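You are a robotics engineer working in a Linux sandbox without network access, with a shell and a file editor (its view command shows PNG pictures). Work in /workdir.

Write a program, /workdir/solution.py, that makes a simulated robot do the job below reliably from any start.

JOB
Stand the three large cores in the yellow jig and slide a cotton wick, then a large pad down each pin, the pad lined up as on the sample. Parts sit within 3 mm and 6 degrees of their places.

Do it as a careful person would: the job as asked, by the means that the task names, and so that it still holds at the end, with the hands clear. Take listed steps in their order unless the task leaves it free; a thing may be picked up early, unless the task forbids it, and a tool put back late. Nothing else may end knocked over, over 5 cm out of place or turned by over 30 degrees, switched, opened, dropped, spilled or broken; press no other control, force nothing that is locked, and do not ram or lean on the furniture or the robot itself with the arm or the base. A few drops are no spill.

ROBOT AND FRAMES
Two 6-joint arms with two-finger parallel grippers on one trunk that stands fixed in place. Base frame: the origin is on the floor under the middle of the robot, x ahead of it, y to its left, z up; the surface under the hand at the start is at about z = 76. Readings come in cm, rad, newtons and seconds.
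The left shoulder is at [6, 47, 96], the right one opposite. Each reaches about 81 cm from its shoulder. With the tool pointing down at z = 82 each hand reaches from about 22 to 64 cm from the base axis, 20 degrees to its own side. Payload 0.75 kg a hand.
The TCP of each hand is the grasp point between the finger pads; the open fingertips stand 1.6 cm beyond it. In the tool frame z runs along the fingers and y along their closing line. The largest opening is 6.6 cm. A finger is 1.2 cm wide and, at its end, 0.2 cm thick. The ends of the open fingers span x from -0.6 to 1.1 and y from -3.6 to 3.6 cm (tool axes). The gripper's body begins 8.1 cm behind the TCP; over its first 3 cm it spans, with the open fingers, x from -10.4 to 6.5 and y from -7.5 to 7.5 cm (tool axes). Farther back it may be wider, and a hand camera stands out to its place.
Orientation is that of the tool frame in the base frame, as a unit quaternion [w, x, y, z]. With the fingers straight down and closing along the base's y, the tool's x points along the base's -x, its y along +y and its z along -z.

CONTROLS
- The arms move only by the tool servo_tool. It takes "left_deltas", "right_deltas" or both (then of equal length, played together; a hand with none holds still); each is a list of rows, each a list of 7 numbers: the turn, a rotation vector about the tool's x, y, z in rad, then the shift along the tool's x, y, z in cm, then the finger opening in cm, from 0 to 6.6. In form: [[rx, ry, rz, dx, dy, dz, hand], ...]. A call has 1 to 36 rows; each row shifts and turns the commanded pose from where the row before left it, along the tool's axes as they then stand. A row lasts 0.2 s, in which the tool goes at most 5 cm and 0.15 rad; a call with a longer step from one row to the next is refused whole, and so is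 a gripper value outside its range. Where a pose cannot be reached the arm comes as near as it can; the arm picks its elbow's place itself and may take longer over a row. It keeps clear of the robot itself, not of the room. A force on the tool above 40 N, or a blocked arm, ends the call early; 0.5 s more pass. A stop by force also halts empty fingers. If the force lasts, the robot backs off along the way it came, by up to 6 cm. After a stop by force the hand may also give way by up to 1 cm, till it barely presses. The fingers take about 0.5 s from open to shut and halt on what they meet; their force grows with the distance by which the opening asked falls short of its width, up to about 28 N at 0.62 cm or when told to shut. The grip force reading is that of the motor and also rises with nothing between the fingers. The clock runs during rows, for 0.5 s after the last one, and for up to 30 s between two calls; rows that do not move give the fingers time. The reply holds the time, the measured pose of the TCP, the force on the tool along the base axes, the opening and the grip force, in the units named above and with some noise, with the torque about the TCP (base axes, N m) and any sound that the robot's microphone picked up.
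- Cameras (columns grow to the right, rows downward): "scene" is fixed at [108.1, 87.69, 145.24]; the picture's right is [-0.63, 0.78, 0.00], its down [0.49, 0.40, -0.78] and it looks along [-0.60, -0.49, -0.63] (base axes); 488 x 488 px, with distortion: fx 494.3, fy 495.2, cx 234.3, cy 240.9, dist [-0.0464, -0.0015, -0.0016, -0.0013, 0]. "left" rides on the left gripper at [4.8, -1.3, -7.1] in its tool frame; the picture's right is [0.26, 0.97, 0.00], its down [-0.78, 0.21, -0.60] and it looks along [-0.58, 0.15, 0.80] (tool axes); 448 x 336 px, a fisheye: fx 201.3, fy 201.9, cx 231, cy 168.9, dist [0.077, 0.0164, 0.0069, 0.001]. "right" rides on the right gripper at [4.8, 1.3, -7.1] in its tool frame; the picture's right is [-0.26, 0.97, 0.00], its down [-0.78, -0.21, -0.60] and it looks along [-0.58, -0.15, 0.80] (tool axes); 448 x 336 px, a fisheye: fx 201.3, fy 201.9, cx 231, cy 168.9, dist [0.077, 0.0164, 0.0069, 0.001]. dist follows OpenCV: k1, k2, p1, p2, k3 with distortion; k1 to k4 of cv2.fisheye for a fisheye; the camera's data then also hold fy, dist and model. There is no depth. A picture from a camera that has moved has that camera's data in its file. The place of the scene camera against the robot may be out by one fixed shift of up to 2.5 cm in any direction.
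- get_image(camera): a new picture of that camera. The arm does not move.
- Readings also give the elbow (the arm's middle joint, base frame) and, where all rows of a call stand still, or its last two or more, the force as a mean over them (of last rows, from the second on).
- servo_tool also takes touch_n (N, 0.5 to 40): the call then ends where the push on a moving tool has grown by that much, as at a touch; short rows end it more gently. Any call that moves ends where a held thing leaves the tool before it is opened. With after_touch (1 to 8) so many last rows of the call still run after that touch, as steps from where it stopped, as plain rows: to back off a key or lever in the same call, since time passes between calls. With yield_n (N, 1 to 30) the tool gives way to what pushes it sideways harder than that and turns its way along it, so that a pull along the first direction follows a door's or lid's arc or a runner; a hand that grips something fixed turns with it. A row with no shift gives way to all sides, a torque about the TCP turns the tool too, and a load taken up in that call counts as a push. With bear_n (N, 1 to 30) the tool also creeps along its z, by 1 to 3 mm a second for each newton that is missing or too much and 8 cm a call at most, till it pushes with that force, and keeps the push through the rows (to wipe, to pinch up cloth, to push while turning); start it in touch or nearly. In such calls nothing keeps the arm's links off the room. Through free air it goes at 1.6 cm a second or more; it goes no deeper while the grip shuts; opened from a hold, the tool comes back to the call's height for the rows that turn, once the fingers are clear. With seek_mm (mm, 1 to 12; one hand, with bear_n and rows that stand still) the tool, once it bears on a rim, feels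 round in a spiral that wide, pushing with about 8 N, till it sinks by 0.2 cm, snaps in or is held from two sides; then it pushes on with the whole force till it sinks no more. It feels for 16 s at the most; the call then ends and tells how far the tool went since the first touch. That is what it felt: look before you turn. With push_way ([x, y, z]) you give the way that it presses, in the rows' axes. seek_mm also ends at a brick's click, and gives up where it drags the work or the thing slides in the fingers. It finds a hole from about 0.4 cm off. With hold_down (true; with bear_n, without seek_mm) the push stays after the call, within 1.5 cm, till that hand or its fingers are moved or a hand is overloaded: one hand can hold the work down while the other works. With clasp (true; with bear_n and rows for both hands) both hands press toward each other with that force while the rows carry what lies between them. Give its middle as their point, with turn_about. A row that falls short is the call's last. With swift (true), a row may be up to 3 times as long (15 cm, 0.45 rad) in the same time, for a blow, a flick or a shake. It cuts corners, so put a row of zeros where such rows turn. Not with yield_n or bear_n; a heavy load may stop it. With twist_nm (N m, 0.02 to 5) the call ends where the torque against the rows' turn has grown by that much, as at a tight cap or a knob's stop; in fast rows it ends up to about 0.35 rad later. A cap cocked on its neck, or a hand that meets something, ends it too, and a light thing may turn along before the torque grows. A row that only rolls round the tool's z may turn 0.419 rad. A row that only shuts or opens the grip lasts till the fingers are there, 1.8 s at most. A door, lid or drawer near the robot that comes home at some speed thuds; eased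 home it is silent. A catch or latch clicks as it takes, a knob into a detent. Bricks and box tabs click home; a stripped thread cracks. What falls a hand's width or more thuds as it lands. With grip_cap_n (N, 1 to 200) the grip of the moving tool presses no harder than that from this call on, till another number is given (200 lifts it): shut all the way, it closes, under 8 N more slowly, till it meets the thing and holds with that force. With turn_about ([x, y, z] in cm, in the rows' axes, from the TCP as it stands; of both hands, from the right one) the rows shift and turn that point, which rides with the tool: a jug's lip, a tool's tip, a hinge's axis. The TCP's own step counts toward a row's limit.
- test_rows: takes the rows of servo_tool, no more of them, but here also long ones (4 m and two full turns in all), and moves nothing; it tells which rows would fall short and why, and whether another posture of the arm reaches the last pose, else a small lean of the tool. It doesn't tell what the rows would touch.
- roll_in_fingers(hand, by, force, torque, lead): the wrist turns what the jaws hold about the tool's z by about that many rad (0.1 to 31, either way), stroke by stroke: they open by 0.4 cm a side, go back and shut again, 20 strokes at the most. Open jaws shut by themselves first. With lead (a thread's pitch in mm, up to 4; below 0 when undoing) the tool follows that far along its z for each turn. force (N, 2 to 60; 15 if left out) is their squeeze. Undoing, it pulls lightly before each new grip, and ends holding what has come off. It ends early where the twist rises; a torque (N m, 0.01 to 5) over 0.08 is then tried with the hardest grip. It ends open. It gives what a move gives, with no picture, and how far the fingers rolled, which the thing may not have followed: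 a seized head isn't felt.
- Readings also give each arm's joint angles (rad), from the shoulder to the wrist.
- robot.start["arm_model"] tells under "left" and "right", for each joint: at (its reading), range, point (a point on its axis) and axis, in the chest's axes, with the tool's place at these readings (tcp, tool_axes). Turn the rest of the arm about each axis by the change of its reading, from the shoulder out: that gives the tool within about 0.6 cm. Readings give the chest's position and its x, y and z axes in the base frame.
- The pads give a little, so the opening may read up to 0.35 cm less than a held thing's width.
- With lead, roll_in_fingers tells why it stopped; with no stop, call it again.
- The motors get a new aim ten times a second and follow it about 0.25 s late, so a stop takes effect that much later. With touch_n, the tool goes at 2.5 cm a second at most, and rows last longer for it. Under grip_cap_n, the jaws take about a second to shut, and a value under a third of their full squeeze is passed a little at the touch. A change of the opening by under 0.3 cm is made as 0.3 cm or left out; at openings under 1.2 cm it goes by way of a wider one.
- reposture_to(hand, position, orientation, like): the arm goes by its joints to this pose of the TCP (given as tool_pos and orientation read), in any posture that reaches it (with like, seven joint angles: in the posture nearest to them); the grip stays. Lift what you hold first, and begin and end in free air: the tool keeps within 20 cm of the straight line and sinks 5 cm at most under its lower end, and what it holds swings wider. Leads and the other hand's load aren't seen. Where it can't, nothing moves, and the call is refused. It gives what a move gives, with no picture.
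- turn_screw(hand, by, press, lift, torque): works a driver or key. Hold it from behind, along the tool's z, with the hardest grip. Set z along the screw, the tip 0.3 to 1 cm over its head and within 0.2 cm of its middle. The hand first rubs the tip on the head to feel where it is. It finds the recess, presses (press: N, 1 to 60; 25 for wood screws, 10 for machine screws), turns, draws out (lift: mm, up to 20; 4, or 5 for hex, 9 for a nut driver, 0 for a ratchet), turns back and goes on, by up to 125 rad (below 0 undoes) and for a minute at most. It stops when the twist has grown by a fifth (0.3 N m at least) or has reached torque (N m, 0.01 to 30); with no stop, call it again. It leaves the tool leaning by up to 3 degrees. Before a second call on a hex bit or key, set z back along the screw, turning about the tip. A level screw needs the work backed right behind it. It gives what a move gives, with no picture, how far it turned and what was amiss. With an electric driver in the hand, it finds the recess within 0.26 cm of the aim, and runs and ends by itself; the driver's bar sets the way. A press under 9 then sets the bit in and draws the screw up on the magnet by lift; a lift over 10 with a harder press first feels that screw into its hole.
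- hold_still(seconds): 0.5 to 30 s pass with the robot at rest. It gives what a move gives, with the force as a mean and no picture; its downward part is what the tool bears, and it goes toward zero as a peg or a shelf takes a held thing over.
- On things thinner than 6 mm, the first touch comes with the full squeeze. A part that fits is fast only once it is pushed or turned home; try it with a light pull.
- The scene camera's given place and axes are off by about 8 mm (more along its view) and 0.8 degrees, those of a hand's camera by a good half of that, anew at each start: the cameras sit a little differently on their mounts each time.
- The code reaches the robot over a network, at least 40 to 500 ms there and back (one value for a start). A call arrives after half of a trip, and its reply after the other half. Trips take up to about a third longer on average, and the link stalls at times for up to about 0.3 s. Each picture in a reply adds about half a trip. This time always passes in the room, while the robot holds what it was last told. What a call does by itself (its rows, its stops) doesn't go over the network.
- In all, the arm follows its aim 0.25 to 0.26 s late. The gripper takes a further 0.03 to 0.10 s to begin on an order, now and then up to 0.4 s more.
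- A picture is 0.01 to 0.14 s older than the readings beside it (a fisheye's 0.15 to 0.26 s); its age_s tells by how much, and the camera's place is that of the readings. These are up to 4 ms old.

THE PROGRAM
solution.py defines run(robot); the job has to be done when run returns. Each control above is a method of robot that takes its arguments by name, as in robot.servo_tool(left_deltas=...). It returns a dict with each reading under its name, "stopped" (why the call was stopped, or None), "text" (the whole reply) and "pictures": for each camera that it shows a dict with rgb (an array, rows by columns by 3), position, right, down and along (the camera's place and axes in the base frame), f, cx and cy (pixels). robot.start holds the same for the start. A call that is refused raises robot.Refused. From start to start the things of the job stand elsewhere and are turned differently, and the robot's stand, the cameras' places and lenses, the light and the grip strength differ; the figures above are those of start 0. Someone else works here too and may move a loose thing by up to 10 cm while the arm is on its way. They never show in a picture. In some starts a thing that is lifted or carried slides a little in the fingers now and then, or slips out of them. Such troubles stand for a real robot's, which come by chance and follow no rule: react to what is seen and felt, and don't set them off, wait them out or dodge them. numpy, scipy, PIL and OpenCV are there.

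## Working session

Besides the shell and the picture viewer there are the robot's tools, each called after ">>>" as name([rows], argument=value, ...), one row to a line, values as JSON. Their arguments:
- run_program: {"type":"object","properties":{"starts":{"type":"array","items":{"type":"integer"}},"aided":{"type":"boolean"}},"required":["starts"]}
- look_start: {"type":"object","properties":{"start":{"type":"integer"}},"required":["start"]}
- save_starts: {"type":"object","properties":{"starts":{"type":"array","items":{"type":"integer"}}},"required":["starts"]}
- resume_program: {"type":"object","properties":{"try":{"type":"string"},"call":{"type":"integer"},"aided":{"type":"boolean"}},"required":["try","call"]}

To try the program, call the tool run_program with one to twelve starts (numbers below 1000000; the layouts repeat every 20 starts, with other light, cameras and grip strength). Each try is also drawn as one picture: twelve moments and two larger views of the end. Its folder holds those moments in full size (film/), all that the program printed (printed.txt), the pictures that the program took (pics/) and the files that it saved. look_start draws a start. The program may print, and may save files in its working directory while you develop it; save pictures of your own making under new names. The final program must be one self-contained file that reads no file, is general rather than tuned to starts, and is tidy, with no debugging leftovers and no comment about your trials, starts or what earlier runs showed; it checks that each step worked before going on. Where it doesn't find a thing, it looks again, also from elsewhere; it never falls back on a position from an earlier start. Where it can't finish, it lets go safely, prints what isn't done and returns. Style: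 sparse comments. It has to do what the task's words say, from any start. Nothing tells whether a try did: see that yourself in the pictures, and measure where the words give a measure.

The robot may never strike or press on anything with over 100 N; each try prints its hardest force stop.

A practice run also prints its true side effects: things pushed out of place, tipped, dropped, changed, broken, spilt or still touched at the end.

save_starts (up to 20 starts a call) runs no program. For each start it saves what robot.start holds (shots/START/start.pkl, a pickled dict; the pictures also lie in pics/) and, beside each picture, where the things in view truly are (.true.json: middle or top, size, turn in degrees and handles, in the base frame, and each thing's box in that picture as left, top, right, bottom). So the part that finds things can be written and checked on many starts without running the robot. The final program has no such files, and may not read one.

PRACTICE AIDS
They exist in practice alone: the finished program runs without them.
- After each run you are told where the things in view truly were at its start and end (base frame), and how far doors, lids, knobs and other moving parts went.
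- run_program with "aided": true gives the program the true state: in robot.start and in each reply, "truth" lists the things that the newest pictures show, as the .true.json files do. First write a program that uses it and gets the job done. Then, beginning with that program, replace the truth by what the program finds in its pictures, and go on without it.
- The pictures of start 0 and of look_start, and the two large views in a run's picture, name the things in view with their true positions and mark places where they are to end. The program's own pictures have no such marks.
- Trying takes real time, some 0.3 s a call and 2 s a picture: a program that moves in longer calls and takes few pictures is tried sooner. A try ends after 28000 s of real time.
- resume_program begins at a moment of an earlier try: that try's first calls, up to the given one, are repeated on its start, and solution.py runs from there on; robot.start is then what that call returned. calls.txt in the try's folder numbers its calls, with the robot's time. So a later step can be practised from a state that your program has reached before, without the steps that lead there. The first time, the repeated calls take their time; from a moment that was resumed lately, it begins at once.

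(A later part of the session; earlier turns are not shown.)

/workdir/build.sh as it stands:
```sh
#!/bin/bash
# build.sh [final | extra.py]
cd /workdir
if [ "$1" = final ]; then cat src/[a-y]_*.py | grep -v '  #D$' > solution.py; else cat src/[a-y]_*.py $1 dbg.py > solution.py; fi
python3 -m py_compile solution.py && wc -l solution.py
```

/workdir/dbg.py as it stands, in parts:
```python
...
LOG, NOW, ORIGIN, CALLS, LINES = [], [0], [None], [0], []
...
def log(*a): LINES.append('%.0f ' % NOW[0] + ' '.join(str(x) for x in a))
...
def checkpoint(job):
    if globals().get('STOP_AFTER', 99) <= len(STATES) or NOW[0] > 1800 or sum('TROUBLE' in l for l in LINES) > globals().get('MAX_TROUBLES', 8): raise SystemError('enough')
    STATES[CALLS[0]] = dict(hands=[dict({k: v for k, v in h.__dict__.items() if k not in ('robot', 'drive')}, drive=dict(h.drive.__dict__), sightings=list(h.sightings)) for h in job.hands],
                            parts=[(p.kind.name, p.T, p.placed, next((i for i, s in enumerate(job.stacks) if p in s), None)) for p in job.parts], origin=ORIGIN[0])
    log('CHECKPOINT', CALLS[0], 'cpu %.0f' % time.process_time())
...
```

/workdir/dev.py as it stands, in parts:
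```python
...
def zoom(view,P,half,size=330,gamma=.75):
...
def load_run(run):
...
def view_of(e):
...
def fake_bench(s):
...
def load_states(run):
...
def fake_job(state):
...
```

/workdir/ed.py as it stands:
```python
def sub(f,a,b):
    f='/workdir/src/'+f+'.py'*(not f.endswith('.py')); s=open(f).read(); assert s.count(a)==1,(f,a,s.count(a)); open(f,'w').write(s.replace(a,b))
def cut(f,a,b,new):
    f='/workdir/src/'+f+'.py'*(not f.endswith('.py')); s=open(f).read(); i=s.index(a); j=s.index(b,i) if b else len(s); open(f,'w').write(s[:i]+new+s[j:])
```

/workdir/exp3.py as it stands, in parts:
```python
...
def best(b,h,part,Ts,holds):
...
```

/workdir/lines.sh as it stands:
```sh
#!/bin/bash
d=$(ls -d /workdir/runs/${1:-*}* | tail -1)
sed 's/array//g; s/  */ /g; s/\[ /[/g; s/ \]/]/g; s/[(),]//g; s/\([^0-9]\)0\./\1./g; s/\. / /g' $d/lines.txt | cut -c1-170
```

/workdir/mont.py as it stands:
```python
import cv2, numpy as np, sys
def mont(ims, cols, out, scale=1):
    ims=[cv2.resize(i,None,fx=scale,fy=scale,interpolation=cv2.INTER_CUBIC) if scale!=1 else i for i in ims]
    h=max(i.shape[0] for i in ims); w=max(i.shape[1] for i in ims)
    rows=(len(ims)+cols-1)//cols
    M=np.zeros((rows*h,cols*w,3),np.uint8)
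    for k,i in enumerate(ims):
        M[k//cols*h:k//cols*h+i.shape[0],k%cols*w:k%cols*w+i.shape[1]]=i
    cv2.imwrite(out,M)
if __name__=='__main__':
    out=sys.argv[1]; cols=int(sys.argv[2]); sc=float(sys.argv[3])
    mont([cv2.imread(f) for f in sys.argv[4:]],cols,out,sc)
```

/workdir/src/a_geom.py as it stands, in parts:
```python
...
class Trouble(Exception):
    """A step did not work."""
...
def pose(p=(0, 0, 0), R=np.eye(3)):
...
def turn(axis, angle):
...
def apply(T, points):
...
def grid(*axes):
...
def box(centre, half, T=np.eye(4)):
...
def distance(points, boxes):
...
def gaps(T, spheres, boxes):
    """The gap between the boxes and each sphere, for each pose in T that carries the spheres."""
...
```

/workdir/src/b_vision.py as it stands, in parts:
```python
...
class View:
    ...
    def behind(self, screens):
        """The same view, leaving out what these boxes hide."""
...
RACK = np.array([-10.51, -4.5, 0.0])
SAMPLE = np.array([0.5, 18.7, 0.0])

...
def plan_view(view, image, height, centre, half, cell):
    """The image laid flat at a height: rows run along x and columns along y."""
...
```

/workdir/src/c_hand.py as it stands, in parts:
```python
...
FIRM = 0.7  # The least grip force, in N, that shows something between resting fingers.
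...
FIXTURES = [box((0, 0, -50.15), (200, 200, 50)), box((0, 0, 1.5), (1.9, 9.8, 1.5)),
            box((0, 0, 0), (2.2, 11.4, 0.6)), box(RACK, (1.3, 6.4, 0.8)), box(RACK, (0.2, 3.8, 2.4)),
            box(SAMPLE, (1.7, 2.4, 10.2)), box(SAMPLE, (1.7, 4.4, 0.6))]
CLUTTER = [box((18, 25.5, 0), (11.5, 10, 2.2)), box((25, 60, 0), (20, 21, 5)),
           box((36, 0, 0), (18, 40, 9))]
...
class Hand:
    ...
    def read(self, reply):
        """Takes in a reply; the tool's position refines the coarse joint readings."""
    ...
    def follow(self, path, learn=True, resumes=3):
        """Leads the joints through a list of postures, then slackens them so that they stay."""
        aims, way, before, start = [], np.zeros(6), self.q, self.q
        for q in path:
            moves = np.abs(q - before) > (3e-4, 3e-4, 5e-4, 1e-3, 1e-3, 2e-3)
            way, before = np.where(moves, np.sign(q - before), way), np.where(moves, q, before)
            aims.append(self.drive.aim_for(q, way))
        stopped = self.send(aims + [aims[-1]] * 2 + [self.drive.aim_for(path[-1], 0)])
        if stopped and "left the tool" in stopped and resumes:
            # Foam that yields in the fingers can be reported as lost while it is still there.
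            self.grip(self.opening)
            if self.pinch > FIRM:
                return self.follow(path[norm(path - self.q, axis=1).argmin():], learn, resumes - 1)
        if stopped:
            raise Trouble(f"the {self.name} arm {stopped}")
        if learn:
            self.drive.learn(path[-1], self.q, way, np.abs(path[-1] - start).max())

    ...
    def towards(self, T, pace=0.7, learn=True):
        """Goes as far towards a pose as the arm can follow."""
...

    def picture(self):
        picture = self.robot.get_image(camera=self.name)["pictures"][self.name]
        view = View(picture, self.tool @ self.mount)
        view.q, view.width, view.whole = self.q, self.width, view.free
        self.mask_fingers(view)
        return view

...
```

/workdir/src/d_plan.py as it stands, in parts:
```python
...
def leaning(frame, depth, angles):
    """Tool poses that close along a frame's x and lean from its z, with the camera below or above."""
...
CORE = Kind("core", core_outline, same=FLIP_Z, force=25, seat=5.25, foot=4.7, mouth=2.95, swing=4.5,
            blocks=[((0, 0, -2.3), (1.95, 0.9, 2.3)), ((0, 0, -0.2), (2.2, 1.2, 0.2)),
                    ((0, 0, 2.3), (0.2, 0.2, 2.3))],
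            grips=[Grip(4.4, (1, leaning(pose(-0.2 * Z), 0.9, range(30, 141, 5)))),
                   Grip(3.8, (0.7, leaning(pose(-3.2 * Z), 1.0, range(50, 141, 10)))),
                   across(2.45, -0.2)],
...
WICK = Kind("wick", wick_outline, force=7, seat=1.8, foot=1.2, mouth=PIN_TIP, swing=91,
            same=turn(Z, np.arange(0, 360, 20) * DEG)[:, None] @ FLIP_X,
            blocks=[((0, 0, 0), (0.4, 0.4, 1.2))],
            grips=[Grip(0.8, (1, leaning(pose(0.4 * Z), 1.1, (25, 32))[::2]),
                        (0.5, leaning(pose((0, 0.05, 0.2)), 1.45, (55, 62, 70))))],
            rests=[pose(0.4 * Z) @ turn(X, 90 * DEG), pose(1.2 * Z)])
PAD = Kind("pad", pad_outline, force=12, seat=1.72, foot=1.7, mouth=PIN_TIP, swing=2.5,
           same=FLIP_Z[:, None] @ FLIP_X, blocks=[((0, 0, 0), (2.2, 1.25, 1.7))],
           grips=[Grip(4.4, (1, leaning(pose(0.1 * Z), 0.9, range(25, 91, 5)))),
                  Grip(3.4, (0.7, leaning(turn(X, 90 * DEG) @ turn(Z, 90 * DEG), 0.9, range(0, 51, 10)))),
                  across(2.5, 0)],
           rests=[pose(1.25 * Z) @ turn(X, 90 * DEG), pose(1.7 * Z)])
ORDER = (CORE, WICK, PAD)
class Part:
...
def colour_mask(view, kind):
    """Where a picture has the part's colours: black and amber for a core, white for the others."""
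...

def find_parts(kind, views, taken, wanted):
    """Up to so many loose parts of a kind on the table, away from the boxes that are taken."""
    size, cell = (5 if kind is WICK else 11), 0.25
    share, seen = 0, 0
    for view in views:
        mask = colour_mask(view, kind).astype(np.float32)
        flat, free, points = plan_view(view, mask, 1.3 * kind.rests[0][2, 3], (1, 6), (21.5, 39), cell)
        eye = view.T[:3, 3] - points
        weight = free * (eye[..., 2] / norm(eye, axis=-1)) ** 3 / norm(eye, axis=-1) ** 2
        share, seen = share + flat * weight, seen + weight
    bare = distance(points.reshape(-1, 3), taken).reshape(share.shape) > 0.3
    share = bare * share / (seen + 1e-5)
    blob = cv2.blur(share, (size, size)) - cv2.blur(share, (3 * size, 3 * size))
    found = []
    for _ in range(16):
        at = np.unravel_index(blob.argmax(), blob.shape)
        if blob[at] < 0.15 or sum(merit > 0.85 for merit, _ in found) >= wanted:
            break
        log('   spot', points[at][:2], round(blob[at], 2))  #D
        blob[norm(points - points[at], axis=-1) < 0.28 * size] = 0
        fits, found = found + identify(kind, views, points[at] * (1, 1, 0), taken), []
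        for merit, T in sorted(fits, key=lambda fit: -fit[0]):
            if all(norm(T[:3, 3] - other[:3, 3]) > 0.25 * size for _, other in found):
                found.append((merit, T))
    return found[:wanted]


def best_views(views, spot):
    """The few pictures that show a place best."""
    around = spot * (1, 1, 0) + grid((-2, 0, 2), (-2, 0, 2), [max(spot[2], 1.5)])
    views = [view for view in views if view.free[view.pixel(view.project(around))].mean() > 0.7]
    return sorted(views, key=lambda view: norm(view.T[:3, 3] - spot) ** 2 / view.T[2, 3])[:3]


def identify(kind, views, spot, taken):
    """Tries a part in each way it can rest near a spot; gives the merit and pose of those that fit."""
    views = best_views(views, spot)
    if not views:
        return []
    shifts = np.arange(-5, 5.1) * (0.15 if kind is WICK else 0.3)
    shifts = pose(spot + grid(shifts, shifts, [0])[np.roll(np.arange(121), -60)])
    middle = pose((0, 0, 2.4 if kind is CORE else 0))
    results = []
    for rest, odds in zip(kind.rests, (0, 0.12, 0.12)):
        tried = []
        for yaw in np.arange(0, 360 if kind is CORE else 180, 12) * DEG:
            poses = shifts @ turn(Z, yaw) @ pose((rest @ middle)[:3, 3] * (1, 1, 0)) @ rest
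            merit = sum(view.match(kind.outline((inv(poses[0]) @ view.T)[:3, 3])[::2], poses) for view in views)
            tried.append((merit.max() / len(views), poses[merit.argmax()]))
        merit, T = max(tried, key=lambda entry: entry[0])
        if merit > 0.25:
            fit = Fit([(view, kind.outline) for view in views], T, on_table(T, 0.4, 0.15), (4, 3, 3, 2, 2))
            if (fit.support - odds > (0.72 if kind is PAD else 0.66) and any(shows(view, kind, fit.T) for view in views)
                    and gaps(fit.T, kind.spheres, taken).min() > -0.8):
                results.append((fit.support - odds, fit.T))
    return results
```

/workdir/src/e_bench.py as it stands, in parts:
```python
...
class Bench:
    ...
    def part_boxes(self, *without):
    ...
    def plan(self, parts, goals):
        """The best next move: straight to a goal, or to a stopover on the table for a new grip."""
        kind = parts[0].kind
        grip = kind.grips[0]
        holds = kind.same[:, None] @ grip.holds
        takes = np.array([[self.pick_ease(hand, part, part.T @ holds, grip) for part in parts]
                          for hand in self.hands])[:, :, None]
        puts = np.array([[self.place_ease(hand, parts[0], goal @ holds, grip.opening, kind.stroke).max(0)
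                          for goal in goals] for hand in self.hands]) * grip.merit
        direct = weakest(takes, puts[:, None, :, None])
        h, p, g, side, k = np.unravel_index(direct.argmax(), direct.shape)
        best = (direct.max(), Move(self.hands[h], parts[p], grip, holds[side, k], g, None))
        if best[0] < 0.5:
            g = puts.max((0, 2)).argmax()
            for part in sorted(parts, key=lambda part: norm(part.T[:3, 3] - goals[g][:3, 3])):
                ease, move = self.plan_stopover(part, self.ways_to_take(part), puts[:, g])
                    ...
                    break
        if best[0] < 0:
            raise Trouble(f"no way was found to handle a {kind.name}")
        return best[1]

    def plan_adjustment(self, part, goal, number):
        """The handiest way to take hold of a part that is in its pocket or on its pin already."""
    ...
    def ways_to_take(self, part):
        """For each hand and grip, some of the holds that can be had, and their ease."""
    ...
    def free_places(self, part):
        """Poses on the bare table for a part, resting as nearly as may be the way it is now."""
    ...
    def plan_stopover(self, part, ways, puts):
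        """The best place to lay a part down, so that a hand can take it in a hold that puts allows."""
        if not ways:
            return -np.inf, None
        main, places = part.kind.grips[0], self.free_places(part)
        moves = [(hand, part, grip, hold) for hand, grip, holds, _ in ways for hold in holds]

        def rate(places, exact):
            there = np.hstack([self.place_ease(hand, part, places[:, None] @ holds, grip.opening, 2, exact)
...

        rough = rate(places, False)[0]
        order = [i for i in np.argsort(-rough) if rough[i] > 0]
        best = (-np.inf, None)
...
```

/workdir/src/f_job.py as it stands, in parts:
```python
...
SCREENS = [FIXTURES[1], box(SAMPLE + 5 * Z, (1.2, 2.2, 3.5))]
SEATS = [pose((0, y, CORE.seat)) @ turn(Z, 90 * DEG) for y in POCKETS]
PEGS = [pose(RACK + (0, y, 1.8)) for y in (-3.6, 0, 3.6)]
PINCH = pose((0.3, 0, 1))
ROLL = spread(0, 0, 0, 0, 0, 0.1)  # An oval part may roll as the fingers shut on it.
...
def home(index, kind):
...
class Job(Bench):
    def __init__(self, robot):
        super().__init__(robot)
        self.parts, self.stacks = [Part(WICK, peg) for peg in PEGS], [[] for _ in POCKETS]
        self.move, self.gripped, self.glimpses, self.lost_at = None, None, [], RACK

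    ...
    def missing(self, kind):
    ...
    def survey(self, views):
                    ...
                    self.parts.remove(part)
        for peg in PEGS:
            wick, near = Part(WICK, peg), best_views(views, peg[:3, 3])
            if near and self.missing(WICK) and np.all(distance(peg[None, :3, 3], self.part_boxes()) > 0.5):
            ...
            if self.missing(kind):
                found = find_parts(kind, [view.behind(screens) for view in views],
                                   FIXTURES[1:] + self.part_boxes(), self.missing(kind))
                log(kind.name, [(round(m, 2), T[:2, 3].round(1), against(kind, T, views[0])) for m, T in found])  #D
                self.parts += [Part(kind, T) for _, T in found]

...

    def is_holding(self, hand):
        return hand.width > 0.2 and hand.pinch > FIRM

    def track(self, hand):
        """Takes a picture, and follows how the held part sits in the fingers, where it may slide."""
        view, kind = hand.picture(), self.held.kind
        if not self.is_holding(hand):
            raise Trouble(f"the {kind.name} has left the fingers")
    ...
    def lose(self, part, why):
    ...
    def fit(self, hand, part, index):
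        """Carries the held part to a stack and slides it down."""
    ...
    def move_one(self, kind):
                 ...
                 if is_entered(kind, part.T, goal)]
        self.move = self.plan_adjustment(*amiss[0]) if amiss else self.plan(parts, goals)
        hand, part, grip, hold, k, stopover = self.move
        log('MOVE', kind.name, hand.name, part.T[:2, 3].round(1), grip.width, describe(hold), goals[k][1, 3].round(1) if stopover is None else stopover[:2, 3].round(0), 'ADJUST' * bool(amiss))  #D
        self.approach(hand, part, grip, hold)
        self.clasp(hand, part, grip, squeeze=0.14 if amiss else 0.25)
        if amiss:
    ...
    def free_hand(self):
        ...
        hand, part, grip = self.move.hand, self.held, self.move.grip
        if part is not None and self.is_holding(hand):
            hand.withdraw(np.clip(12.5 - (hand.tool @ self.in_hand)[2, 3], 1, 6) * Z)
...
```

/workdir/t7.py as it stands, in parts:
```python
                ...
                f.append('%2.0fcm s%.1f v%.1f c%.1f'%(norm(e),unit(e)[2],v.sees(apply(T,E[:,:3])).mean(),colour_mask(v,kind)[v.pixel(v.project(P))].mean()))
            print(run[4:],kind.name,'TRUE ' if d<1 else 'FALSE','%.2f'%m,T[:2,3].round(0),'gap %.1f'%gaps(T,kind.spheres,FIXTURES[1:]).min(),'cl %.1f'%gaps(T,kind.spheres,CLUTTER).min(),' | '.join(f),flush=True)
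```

```bash
cd /workdir; export OMP_NUM_THREADS=1; cat > t6.py <<'E'
exec(open('dev.py').read())
run='017_start1'; A=load_run(run); S=load_states(run); O=S[min(S)]['origin']
for e in A:
    if e['k']=='read' and 215<e['reply']['time_s']<250:
        r=e['reply']; h=e['hand']; print(r['time_s'],h,np.round(np.array(r[h+'_tool_pos'])-O,1),r[h+'_gripper_width'],r[h+'_finger_force'],r['stopped'],r.get('sound'),[(np.round(np.array(t['centre'])-O,1).tolist(),t.get('tilt')) for t in r.get('truth') or [] if 'large core' in t['name']])
E
python3 t6.py;  ./lines.sh 017_start1 | grep -v settle | awk '$1>200 && $1<250' | cut -c1-150 | head -30
```

```text
216.8 left [-14.2  44.6  29.5] 5.75 0.1 None None [([0.0, 6.6, 5.2], 0), ([-12.4, 17.8, 1.3], 85), ([-15.8, 9.0, 1.3], 85)]
222.1 right [-15.5   5.1   8.4] 5.7 0.0 None None [([0.0, 6.6, 5.2], 0), ([-12.4, 17.8, 1.3], 85), ([-15.8, 9.0, 1.3], 85)]
224.9 right [-15.2   7.4   5.2] 5.7 0.0 None None [([0.0, 6.6, 5.2], 0), ([-12.4, 17.8, 1.3], 85), ([-15.8, 9.0, 1.3], 85)]
228.2 right [-15.4   8.9   2.6] 5.7 0.1 None None [([0.0, 6.6, 5.2], 0), ([-12.4, 17.8, 1.3], 85), ([-15.8, 9.0, 1.3], 85)]
230.4 right [-15.4   8.9   2.6] 4.35 23.1 None None [([0.0, 6.6, 5.2], 0), ([-12.4, 17.8, 1.3], 85), ([-15.8, 9.0, 1.3], 85)]
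233.5 right [-15.3   8.9   6.4] 4.35 23.0 None None [([0.0, 6.6, 5.2], 0), ([-12.4, 17.8, 1.3], 85), ([-15.7, 9.0, 5.0], 86)]
237.0 right [-13.9   8.5  13.9] 0.0 1.0 stopped in row 5 (right hand): the held thing left the tool; the commanded pose is now the measured one None [([0.0, 6.6, 5.2], 0), ([-12.4, 17.8, 1.3], 85), ([-16.4, 13.9, 1.6], 81)]
238.3 right [-14.    8.6  13.9] 0.0 1.4 None None [([0.0, 6.6, 5.2], 0), ([-12.4, 17.8, 1.3], 85), ([-16.4, 13.9, 1.6], 81)]
243.9 right [-0.9 -4.   8.9] 0.0 1.6 None None [([0.0, 6.6, 5.2], 0), ([-12.4, 17.8, 1.3], 85), ([-16.4, 13.9, 1.6], 81)]
246.0 right [-0.9 -4.   8.9] 5.7 0.0 None None [([0.0, 6.6, 5.2], 0), ([-12.4, 17.8, 1.3], 85), ([-16.4, 13.9, 1.6], 81)]
248.5 right [-4.1 -4.2 11. ] 5.7 0.0 None None [([0.0, 6.6, 5.2], 0), ([-12.4, 17.8, 1.3], 85), ([-16.4, 13.9, 1.6], 81)]
201 track 28 sup .94 n 85 4.35 23.6
201 in hand [.44  .87] [-.04  -.05 -2.1 .1 .4] [.06 .08 -.06] 85 85 0
210 locate core [29] sup .98 n 101 moved [.13 -.07 .09  .1 .2] true [.07 .07 -.04] 85 85 0
210 CHECKPOINT 77 cpu 51
210 MOVE core right [-15.9 8.9] 4.4 55t -6.6 
222 locate core [30] sup .80 n 96 moved [.15 .06 .04 .6 -.1 .1] true [-.08 .01 -.08] 85 86 0
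225 locate core [30 31] sup .76 n 192 moved [.17 .08 .05 .6 -.1 .2] true [-.1  -  -.09] 85 86 0
228 locate core [30 31 32] sup .73 n 284 moved [.01 .02 -.01  .1 -.] true [-.1  -.02 -.07] 85 86 0
230 grip 4.35 23.1 [-2.3 -4.5 .7]
234 track 33 sup .53 n 78 4.35 23.0
234 slid sup .54 n 78 [-.06 -.01 .06 .3 -.1 -.2]
234 in hand [.45 - .83] [-.03 - .01 .4  -.1] [-.02 -.03 -.13] 86 86 1
234 vantage .0 3.0 .66
237 STOP stopped in row 5 right hand: the held thing left the tool; the commanded pose is now the measured one
244 TROUBLE the core has left the fingers
```

```bash
cd /workdir; export OMP_NUM_THREADS=1; cat > e1.py <<'E'
exec(open('ed.py').read())
sub('c_hand','''            if self.pinch > FIRM:
                return self.follow''','''            if self.is_holding():
                return self.follow''')
sub('c_hand','''    def picture(self):''','''    def is_holding(self):
        return self.width > 0.2 and self.pinch > FIRM

    def picture(self):''')
cut('f_job','    def is_holding(self, hand):','    def track(','')
sub('f_job','if not self.is_holding(hand):','if not hand.is_holding():')
sub('f_job','and self.is_holding(hand):','and hand.is_holding():')
sub('c_hand','''            box((0, 0, 0), (2.2, 11.4, 0.6)), box(RACK, (1.3, 6.4, 0.8)), box(RACK, (0.2, 3.8, 2.4)),
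            box(SAMPLE, (1.7, 2.4, 10.2)), box(SAMPLE, (1.7, 4.4, 0.6))]
''','''            box((0, 0, 0), (2.2, 11.4, 0.6)), box(SAMPLE, (1.7, 2.4, 10.2)), box(SAMPLE, (1.7, 4.4, 0.6)),
            box(RACK, (1.3, 6.4, 0.5)), *(box(peg, (0.2, 0.2, 1.8)) for peg in PEGS)]
''')
sub('b_vision','''SAMPLE = np''','''PEGS = RACK + grid([0], (-3.6, 0, 3.6), [0])
SAMPLE = np''')
sub('f_job','''PEGS = [pose(RACK + (0, y, 1.8)) for y in (-3.6, 0, 3.6)]
''','''ON_PEGS = pose(PEGS + 1.8 * Z)
''')
sub('f_job','for peg in PEGS], [[]','for peg in ON_PEGS], [[]')
sub('f_job','''        for peg in PEGS:
''','''        for peg in ON_PEGS:
''')
cut('d_plan','def find_parts(','def best_views','''def likely_spots(kind, views, taken):
    """The places where a part may lie, the most telling first."""
    size, cell = (5 if kind is WICK else 11), 0.25
    share, seen = 0, 0
    for view in views:
        mask = colour_mask(view, kind).astype(np.float32)
        flat, free, points = plan_view(view, mask, 1.3 * kind.rests[0][2, 3], (1, 6), (21.5, 39), cell)
        eye = view.T[:3, 3] - points
        weight = free * (eye[..., 2] / norm(eye, axis=-1)) ** 3 / norm(eye, axis=-1) ** 2
        share, seen = share + flat * weight, seen + weight
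    bare = distance(points.reshape(-1, 3), taken).reshape(share.shape) > 0.3
    share = bare * share / (seen + 1e-5)
    blob = cv2.blur(share, (size, size)) - cv2.blur(share, (3 * size, 3 * size))
    for _ in range(16):
        at = np.unravel_index(blob.argmax(), blob.shape)
        if blob[at] < 0.15:
            break
        blob[norm(points - points[at], axis=-1) < 0.28 * size] = 0
        yield points[at] * (1, 1, 0)
    if kind is WICK:
        yield from RACK + grid((-0.6, 0.6), np.arange(-6, 6.1, 1.2), [0.6])


def find_parts(kind, views, taken, wanted):
    """Up to so many loose parts of a kind, away from the boxes that are taken."""
    found = []
    for spot in likely_spots(kind, views, taken):
        fits, found = found + identify(kind, views, spot, taken), []
        for merit, T in sorted(fits, key=lambda fit: -fit[0]):
            if all(norm((T - other)[:3, 3]) > (1.2 if kind is WICK else 2.7) for _, other in found):
                found.append((merit, T))
        if sum(merit > 0.85 for merit, _ in found) >= wanted:
            break
    return found[:wanted]


''')
sub('f_job','''                found = find_parts(kind, [view.behind(screens) for view in views],
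                                   FIXTURES[1:] + self.part_boxes(), self.missing(kind))
''','''                taken = FIXTURES[1:] + self.part_boxes() + (CLUTTER if kind is WICK else [])
                found = find_parts(kind, [view.behind(screens) for view in views], taken, self.missing(kind))
''')
E
python3 e1.py; cat > t6.py <<'E'
exec(open('dev.py').read())
run='018_start9'; A=load_run(run); S=load_states(run); O=S[min(S)]['origin']; L=[e for e in A if e['k']=='pic']
print([(e['n'],round(e['t'])) for e in L if 395<e['t']<600])
job=fake_job(S[148]); ims=[]
for group in ([59,60,61,62],[63,64,65,66,67,68,69,70],range(71,86)):
    vs=[view_of(L[n]) for n in group]; t=time.time()
    wicks=[np.array(x['centre'])-O for v in vs for x in v.truth if 'wick' in x['name']]
    print(np.unique(np.round(wicks,1),axis=0).tolist())
    job.parts=[p for p in job.parts if not (p.kind is WICK and p.T[1,3]<-7)]
    found=find_parts(WICK,[v.behind(SCREENS) for v in vs],FIXTURES[1:]+job.part_boxes()+CLUTTER,5)
    print([(round(m,2),T[:3,3].round(1),T[:3,2].round(1)) for m,T in found],time.time()-t)
    P=min(wicks,key=lambda p:p[2])
    for v in best_views(vs,P): ims.append(zoom(v,P,4,300)[0])
mont(ims,3,'o.png')
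E
python3 t6.py
```

```text
[(59, 400), (60, 403), (61, 413), (62, 416), (63, 423), (64, 427), (65, 430), (66, 433), (67, 442), (68, 445), (69, 450), (70, 453), (71, 468), (72, 471), (73, 476), (74, 481), (75, 484), (76, 488), (77, 498), (78, 511), (79, 516), (80, 518), (81, 526), (82, 531), (83, 537), (84, 540), (85, 545), (86, 557)]
[[-14.7, 37.2, 27.0], [-10.5, -4.5, 1.8], [-10.5, -0.9, 1.8], [-2.5, 8.7, 9.8], [3.5, 9.3, 9.5]]
[(np.float64(0.82), array([-10.5,  -4.5,   1.8]), array([ 0., -0.,  1.])), (np.float64(0.78), array([-10.5,  -0.9,   1.8]), array([ 0., -0.,  1.])), (np.float64(0.7), array([-10.2, -10.5,   1. ]), array([1., 0., 0.]))] 10.02842092514038
[[-14.7, 16.6, 15.8], [-14.7, 26.6, 16.3], [-14.6, 37.3, 26.8], [-10.5, -4.5, 1.8], [-10.5, -0.9, 1.8], [2.5, 14.4, 15.8], [2.6, 24.3, 15.5]]
[(np.float64(0.66), array([-10.4, -10.5,   0.9]), array([1., 0., 0.]))] 12.565332412719727
[[-11.2, -2.4, 7.3], [-11.0, -3.7, 1.8], [-10.5, -4.5, 1.8], [-10.5, -4.4, 5.6], [-10.5, -0.9, 1.8], [-10.5, -0.9, 5.3], [-9.6, -2.5, 1.0], [-3.2, -0.4, 12.3], [-0.3, 3.6, 12.3], [-0.3, 9.5, 12.2], [-0.1, -0.1, 7.1], [-0.1, 0.0, 11.5], [-0.1, 6.5, 11.6], [2.9, 0.6, 12.4]]
[(np.float64(0.75), array([-10.4,  -0.9,   1.9]), array([0., 0., 1.])), (np.float64(0.69), array([-10.4, -10.1,   1. ]), array([ 1.,  0., -0.])), (np.float64(0.67), array([-10.5,   1.7,   1. ]), array([ 1.,  0., -0.]))] 14.975485801696777
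```

View /workdir/o.png

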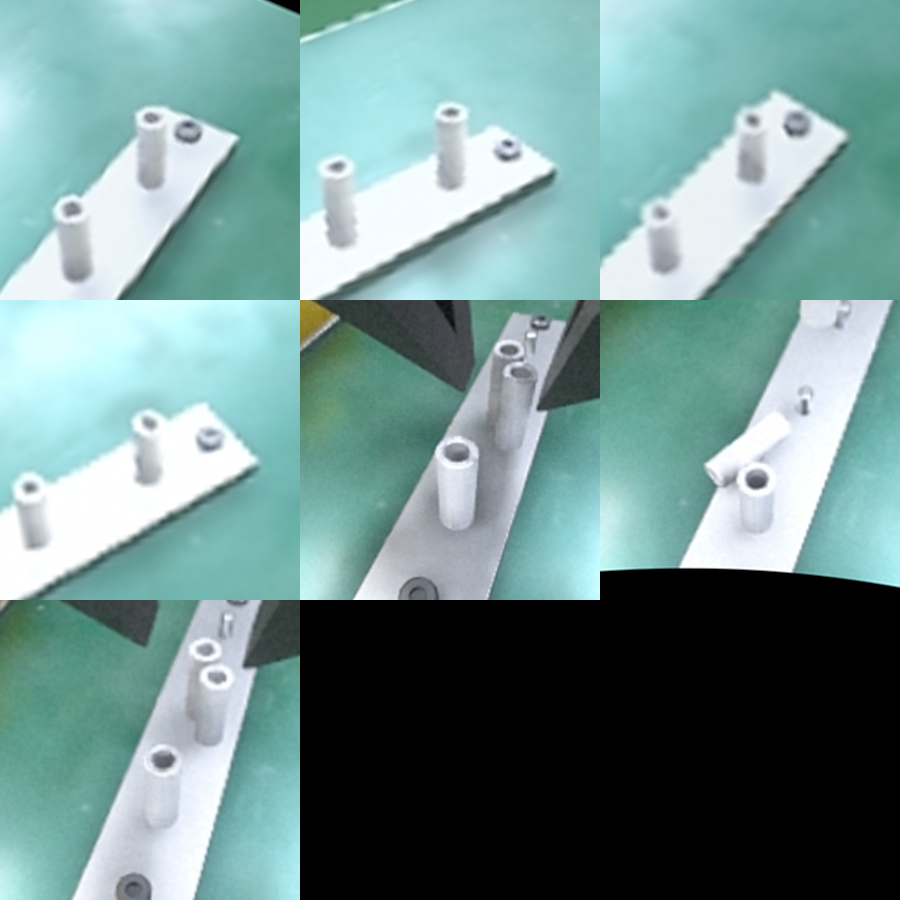

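```bash
cd /workdir; export OMP_NUM_THREADS=1; cat > t6.py <<'E'
exec(open('dev.py').read())
run='018_start9'; A=load_run(run); S=load_states(run); O=S[min(S)]['origin']; L=[e for e in A if e['k']=='pic']
job=fake_job(S[148]); P=np.array([-9.6,-2.5,1.0]); job.parts=[p for p in job.parts if p.kind is not WICK]
ims=[]
for e in L[76:]:
    v=view_of(e)
    if not any('wick' in x['name'] and norm(np.array(x['centre'])-O-P)<.3 for x in v.truth): continue
    if not best_views([v],P): continue
    r=identify(WICK,[v],P*(1,1,0)+(.3,.4,.6),FIXTURES[1:])
    print(e['n'],round(e['t']),'%.0f'%norm(v.T[:3,3]-P),[(round(float(m),2),T[:3,3].round(1).tolist()) for m,T in r]); ims.append(zoom(v,P,4,250)[0])
mont(ims[:12],6,'o.png')
E
python3 t6.py
```

```text
77 498 20 []
78 511 20 []
79 516 18 [(0.78, [-9.5, -2.6, 1.0])]
82 531 14 [(0.7, [-9.5, -2.6, 1.0])]
```

View /workdir/o.png

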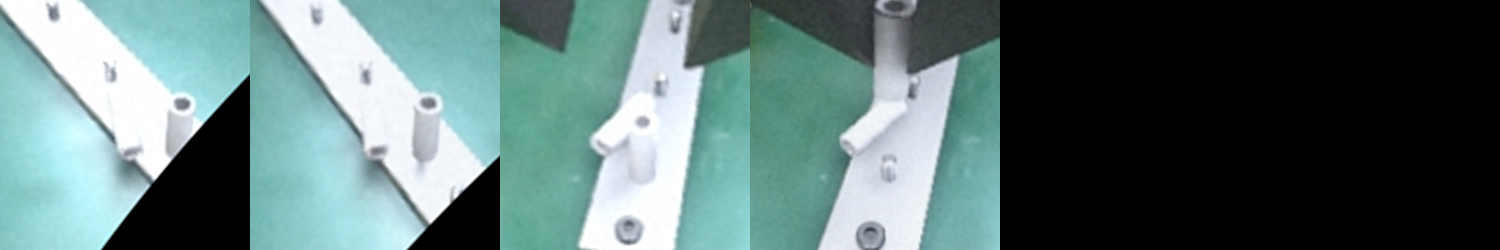

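```bash
cd /workdir; export OMP_NUM_THREADS=1; cat > e1.py <<'E'
exec(open('ed.py').read())
sub('d_plan','np.arange(-6, 6.1, 1.2), [0.6])','np.arange(-4.2, 4.3, 1.2), [0.6])')
sub('d_plan','kind.spheres, taken).min() > -0.8):','kind.spheres, taken).min() > -0.6 * kind.rests[0][2, 3]):')
E
python3 e1.py; cat > t8.py <<'E'
exec(open('dev.py').read())
rng=np.random.default_rng(int(sys.argv[1])); kind={'c':CORE,'p':PAD,'w':WICK}[sys.argv[2]]; bad=0; N=int(sys.argv[3]); t0=time.time()
for it in range(N):
    s=rng.integers(20); b=fake_bench(s); b.parts=[p for p in b.parts if ORDER.index(p.kind)>=ORDER.index(kind) ]
    for k in ORDER[:ORDER.index(kind)]: b.parts+=[Part(k,home(i,k)) for i in range(3)]
    part=[p for p in b.parts if p.kind is kind][rng.integers(3)]
    while 1:
        a=rng.uniform(0,6.3); r=rng.uniform(3,10); T=pose(part.T[:3,3]*(1,1,0)+r*np.array([np.cos(a),np.sin(a),0]))@turn(Z,rng.uniform(0,6.3))@kind.rests[0]
        P=apply(T,kind.spheres[:,:3])
        if gaps(T,kind.spheres,FIXTURES[1:]+CLUTTER+b.part_boxes(part)).min()>.3 and P[:,0].min()>-20.5 and P[:,1].min()>-32: break
    part.T=T; gap=gaps(T,kind.spheres,FIXTURES[1:]+CLUTTER+b.part_boxes(part)).min()
    b.parts=[p for p in b.parts if p is part or p.kind is not kind]
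    try: m=b.plan([part],[home(rng.integers(3),kind)])
    except Trouble: bad+=1; print('layout',s,T[:2,3].round(1),T[:3,2].round(1),'gap %.1f'%gap,'fix %.1f'%gaps(T,kind.spheres,FIXTURES[1:]).min(),'ways',len(b.ways_to_take(part)),flush=True)
print(kind.name,'bad',bad,'of',N,time.time()-t0)
E
(timeout 550 python3 t8.py 1 c 70 > o1.txt 2>&1 & (timeout 250 python3 t8.py 2 p 40; timeout 280 python3 t8.py 2 w 20) > o2.txt 2>&1; wait); cat o1.txt o2.txt
```

```text
layout 8 [-4.1 15.2] [ 0.7 -0.7  0.1] gap 0.9 fix 0.9 ways 0
layout 5 [-5.3 15.7] [-0.5  0.9  0.1] gap 0.8 fix 0.8 ways 0
core bad 2 of 70 81.5534291267395
pad bad 0 of 40 95.21337103843689
layout 11 [-3.9 -9.7] [0.9 0.4 0. ] gap 0.4 fix 0.4 ways 0
layout 18 [-11.8 -11.6] [ 0.6 -0.8  0. ] gap 0.4 fix 0.4 ways 0
layout 4 [-4.8 -9. ] [-0.9 -0.5  0. ] gap 1.2 fix 1.3 ways 0
layout 19 [-13.  -10.9] [ 0.3 -1.   0. ] gap 0.8 fix 0.8 ways 0
layout 15 [ -2.8 -11.7] [ 0.1 -1.   0. ] gap 0.3 fix 0.3 ways 0
wick bad 5 of 20 101.7809829711914
```

```bash
cd /workdir; export OMP_NUM_THREADS=1; cat > e1.py <<'E'
exec(open('ed.py').read())
sub('d_plan','''                        (0.5, leaning(pose((0, 0.05, 0.2)), 1.45, (55, 62, 70))))],
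''','''                        (0.5, leaning(pose((0, 0.05, 0.2)), 1.45, (55, 62, 70, 85))),
                        (0.45, leaning(pose((0, 0.22, 0.2)), 1.45, (36, 45))))],
''')
sub('e_bench','''        if best[0] < 0:
            raise Trouble(f"no way was found to handle a {kind.name}")
        return best[1]
''','''        return best[1] if best[0] > 0 else None
''')
sub('e_bench','''"""The best next move: straight to a goal, or to a stopover on the table for a new grip."""''','''"""The best next move, if any: straight to a goal, or to a stopover on the table for a new grip."""''')
sub('f_job','''        self.move = self.plan_adjustment(*amiss[0]) if amiss else self.plan(parts, goals)
        hand, part, grip, hold, k, stopover = self.move
''','''        move = self.plan_adjustment(*amiss[0]) if amiss else self.plan(parts, goals)
        if move is None:
            self.lose(parts[0], "lies where no way was found to take it")
        hand, part, grip, hold, k, stopover = self.move = move
''')
E
python3 e1.py; (timeout 500 python3 t8.py 2 w 25 > o1.txt 2>&1 & timeout 500 python3 t8.py 3 w 25 > o2.txt 2>&1; wait); cat o1.txt o2.txt
```

```text
wick bad 0 of 25 204.41026186943054
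```

```bash
cd /workdir; export OMP_NUM_THREADS=1; cat o1.txt o2.txt; grep -n "0.45, leaning" src/d_plan.py; grep -n "move is None" -A3 src/f_job.py; ps aux | grep t8 | head
```

```text
wick bad 0 of 25 204.41026186943054
57:                        (0.45, leaning(pose((0, 0.22, 0.2)), 1.45, (36, 45))))],
392:        if move is None:
393-            self.lose(parts[0], "lies where no way was found to take it")
394-        hand, part, grip, hold, k, stopover = self.move = move
395-        log('MOVE', kind.name, hand.name, part.T[:2, 3].round(1), grip.width, describe(hold), goals[k][1, 3].round(1) if stopover is None else stopover[:2, 3].round(0), 'ADJUST' * bool(amiss))  #D
agent     6064  0.0  0.0   4320  2696 ?        S    17:33   0:00 grep t8
```

```bash
cd /workdir; export OMP_NUM_THREADS=1; python3 - <<'E'
s=open('t8.py').read()
s=s.replace("    try: m=b.plan([part],[home(rng.integers(3),kind)])\n    except Trouble: bad+=1;","    m=b.plan([part],[home(rng.integers(3),kind)])\n    if m is None: bad+=1;")
open('t8.py','w').write(s)
E
(timeout 400 python3 t8.py 2 w 20 > o1.txt 2>&1 & timeout 400 python3 t8.py 3 w 20 > o2.txt 2>&1; wait); cat o1.txt o2.txt
```

```text
layout 18 [-11.8 -11.6] [ 0.6 -0.8  0. ] gap 0.4 fix 0.4 ways 0
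layout 4 [-4.8 -9. ] [-0.9 -0.5  0. ] gap 1.2 fix 1.3 ways 0
layout 19 [-13.  -10.9] [ 0.3 -1.   0. ] gap 0.8 fix 0.8 ways 0
wick bad 3 of 20 266.50339674949646bash:  6083 Killed                     timeout 400 python3 t8.py 3 w 20 > o2.txt 2>&1
```

```bash
cd /workdir; export OMP_NUM_THREADS=1; free -m | head -2; cat > e1.py <<'E'
exec(open('ed.py').read())
sub('e_bench','''        rough = rate(places, False)[0]
''','''        places = places[::len(places) * len(part.kind.same) // 20000 + 1]
        rough = np.hstack([rate(some, False)[0] for some in np.array_split(places, len(places) // 50 + 1)])
''')
sub('e_bench','''        if not ways:
            return -np.inf, None
        main, places = part.kind.grips[0], self.free_places(part)
''','''        main, places = part.kind.grips[0], self.free_places(part)
        if not ways or not len(places):
            return -np.inf, None
''')
E
python3 e1.py; echo "import resource; print('MB',resource.getrusage(0).ru_maxrss//1000)" >> t8.py;  (timeout 400 python3 t8.py 4 c 20 > o1.txt 2>&1 & timeout 400 python3 t8.py 3 w 20 > o2.txt 2>&1; wait); cat o1.txt o2.txt
```

```text
               total        used        free      shared  buff/cache   available
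Mem:            3984         304        3713          13         181        3680
core bad 0 of 20 23.479371547698975
MB 122
wick bad 0 of 20 94.64025950431824
MB 248
```

```bash
cd /workdir; ls *.py *.sh | tr '\n' ' '; grep -l RESUME *.py *.sh; for r in 7 13 17; do ./lines.sh 018_start$r | grep -E "CHECKPOINT|MOVE" | awk '{printf "%s %s %s | ", $1, $2=="MOVE"?$3:"", $2=="MOVE"?$4:$3}'; echo; done
```

```text
arm1.py arm2.py arm3.py b_old.py ba.py ba2.py build.sh cam0.py dbg.py dev.py dims.py e1.py ed.py ends.py exp1.py exp2.py exp3.py exp4.py exp5.py exp6.py fing.py fit0.py fkfit.py lib0.py lines.sh mont.py pics.py res.py resume.sh solution.py t.py t1.py t2.py t3.py t4.py t5.py t6.py t7.py t8.py tfit.py tplan.py dbg.py
res.py
solution.py
resume.sh
67  27 | 67 core left | 146  55 | 146 core right | 194  72 | 194 core right | 248  96 | 248 core left | 298  113 | 298 core right | 350  139 | 350 wick right | 404  164 | 404 wick right | 453  188 | 453 wick right | 506  217 | 506 pad right | 552  242 | 552 pad right | 575  255 | 575 pad right | 639  288 | 639 pad right | 697  317 | 697 pad right | 726  334 | 
119  36 | 119 core left | 187  57 | 187 core right | 216  68 | 216 core left | 268  79 | 268 core left | 314  100 | 314 core left | 349  116 | 349 core left | 400  140 | 400 wick left | 446  164 | 446 wick left | 500  195 | 500 wick left | 544  218 | 544 pad right | 593  244 | 593 pad right | 652  273 | 652 pad left | 685  291 | 685 pad right | 726  307 | 726 pad left | 774  333 | 774 pad left | 803  347 | 
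116  35 | 116 core left | 165  58 | 165 core left | 193  71 | 193 core left | 238  89 | 238 core right | 290  113 | 290 core left | 334  129 | 334 core left | 381  150 | 381 wick left | 432  175 | 432 wick right | 492  205 | 492 wick left | 544  231 | 544 pad right | 601  258 | 601 pad right | 623  270 | 623 pad right | 663  287 | 663 pad left | 728  318 | 728 pad left | 758  332 | 758 pad right | 802  349 | 802 pad left | 862  377 | 862 pad left | 898  397 | 
```

```bash
cd /workdir; cat resume.sh; cat > exp7.py <<'E'

DROPS = {'core': 1, 'wick': 2, 'pad': 2}
def fit(self, hand, part, index):
    if DROPS[part.kind.name] and not self.setbacks:
        DROPS[part.kind.name] -= 1
        r = np.random.default_rng(int(NOW[0] * 10))
        hand.towards(pose((r.uniform(1, 4), r.uniform(-3, 3), r.uniform(1, 4))) @ hand.tool)
        opening = hand.opening; hand.grip(self.move.grip.opening); hand.grip(opening)
        log('DROPPED', part.kind.name)
    _fit(self, hand, part, index)
_fit, Job.fit = Job.fit, fit
MAX_TROUBLES = 14
E
sed -i 's/NOW\[0\] > 1800/NOW[0] > globals().get("MAX_TIME", 1800)/' dbg.py; echo "MAX_TIME = 2600" >> exp7.py; ./build.sh exp7.py
```

```text
#!/bin/bash
# resume.sh RUN CALL [moves] [extra.py]
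cd /workdir
python3 - "$@" <<'P'
import sys,pickle,base64
S=pickle.load(open(f'runs/{sys.argv[1]}/states.pkl','rb')); c=int(sys.argv[2])
open('res.py','w').write(f"\nimport pickle,base64\nRESUME=pickle.loads(base64.b64decode({base64.b64encode(pickle.dumps(S[c]))!r}))\nRESUME_CALL={c}\nSTOP_AFTER={sys.argv[3] if len(sys.argv)>3 else 99}\n"+(open(sys.argv[4]).read() if len(sys.argv)>4 else ''))
P
./build.sh res.py
1716 solution.py
```

>>> run_program(starts=[9,15], aided=true)

```text
start 9: the program ran to its end; ended at 1535 s after 721 calls; force stops 0; side effects: none; picture: runs/019_start9/film.png
truly, at the start (base frame, cm): large core middle [48.4, 31.5, 77.3], turned 126.0 degrees; cotton wick middle [38.0, 2.1, 77.8], turned -90.0 degrees; large pad middle [37.3, -20.3, 77.2], turned 35.0 degrees; large core middle [40.9, 22.1, 77.3], turned 85.0 degrees; cotton wick middle [38.0, -1.5, 77.8], turned -90.0 degrees; large pad middle [40.6, -13.2, 77.2], turned -39.0 degrees; large core middle [37.6, 7.1, 77.3], turned 99.0 degrees; cotton wick middle [38.0, -5.1, 77.8], turned -90.0 degrees; large pad middle [49.9, -13.7, 77.2], turned -91.0 degrees; bench scale tare button middle [57.4, 21.5, 77.9], slid to -0.0 (shut 0.0, open 0.2); batch card middle [61.0, 7.0, 76.1], turned -86.0 degrees; sponge middle [73.0, -19.0, 77.6]
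truly, at the end (base frame, cm): large core middle [48.5, -3.6, 81.2], turned 90.0 degrees; cotton wick middle [48.6, 9.6, 83.1], turned -91.0 degrees; large pad middle [48.5, 3.0, 83.0], turned 90.0 degrees; large core middle [48.5, 3.0, 81.2], turned 90.0 degrees; large pad middle [48.6, 9.6, 83.0], turned -91.0 degrees; large core middle [48.5, 9.6, 81.2], turned 90.0 degrees; large pad middle [48.5, -3.6, 83.0], turned 90.0 degrees; vaporiser core middle [62.5, 50.9, 77.2], turned 78.0 degrees; vaporiser core middle [60.8, 46.3, 77.2], turned -86.0 degrees; vaporiser core middle [61.3, 60.1, 77.2], turned 97.0 degrees; vaporiser core middle [60.6, 55.3, 77.2], turned 82.0 degrees; bench scale tare button middle [57.4, 21.5, 77.9], slid to -0.0 (shut 0.0, open 0.2)
truly, parts that move: bench scale tare button slides from 0 (shut) to 2 (open) mm: -0 at the start, -0 to -0 on the way, -0 at the end
Setback: the core has left the fingers.
Setback: the left arm stopped in row 8 (left hand): the held thing left the tool; the commanded pose is now the measured one.
Setback: the left arm stopped in row 7 (left hand): the held thing left the tool; the commanded pose is now the measured one.
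Setback: the core does not go in.
Setback: the wick has left the fingers.
Setback: a wick is not where it was.
Setback: the wick has left the fingers.
Setback: the pad has left the fingers.
Setback: the left arm stopped in row 3 (left hand): the held thing left the tool; the commanded pose is now the measured one.
Setback: the pad has left the fingers.
Done: each of the three cores stands in the jig with its wick and its pad.

start 15: the program ran to its end; ended at 1517 s after 620 calls; force stops 0; side effects: none; picture: runs/019_start15/film.png
truly, at the start (base frame, cm): large core middle [41.7, 34.3, 77.3], turned 102.0 degrees; cotton wick middle [43.0, 7.1, 77.8], turned -90.0 degrees; large pad middle [37.2, -4.3, 77.2], turned -36.0 degrees; large core middle [45.8, 26.6, 77.3], turned 85.0 degrees; cotton wick middle [43.0, 3.5, 77.8], turned -90.0 degrees; large pad middle [60.6, -7.9, 77.2], turned -105.0 degrees; large core middle [43.9, 17.6, 77.3], turned 64.0 degrees; cotton wick middle [43.0, -0.1, 77.8], turned -90.0 degrees; large pad middle [55.0, -11.6, 77.2], turned -96.0 degrees; bench scale tare button middle [62.4, 26.5, 77.9], slid to -0.0 (shut 0.0, open 0.2); batch card middle [66.0, 12.0, 76.1], turned -86.0 degrees; bench scale middle [71.0, 32.0, 76.9], turned -90.0 degrees; vaporiser core middle [65.8, 51.3, 77.2], turned -86.0 degrees
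truly, at the end (base frame, cm): large core middle [53.5, 14.5, 81.2], turned 90.0 degrees; cotton wick middle [53.5, 1.4, 83.1], turned -115.0 degrees; large pad middle [53.6, 8.1, 83.0], turned 89.0 degrees; large core middle [53.5, 1.4, 81.2], turned 90.0 degrees; large pad middle [53.6, 14.5, 83.0], turned 92.0 degrees; large core middle [53.6, 8.0, 81.2], turned 90.0 degrees; large pad middle [53.5, 1.4, 83.0], turned -92.0 degrees; bench scale tare button middle [62.4, 26.5, 77.9], slid to -0.0 (shut 0.0, open 0.2); vaporiser core middle [65.8, 51.3, 77.2], turned -86.0 degrees; vaporiser core middle [67.5, 55.9, 77.2], turned 78.0 degrees
truly, parts that move: bench scale tare button slides from 0 (shut) to 2 (open) mm: -0 at the start, -0 to -0 on the way, -0 at the end
Setback: the core has left the fingers.
Setback: the wick has left the fingers.
Setback: the wick has left the fingers.
Setback: the pad has left the fingers.
Setback: the pad has left the fingers.
Setback: the pad has left the fingers.
Done: each of the three cores stands in the jig with its wick and its pad.
```

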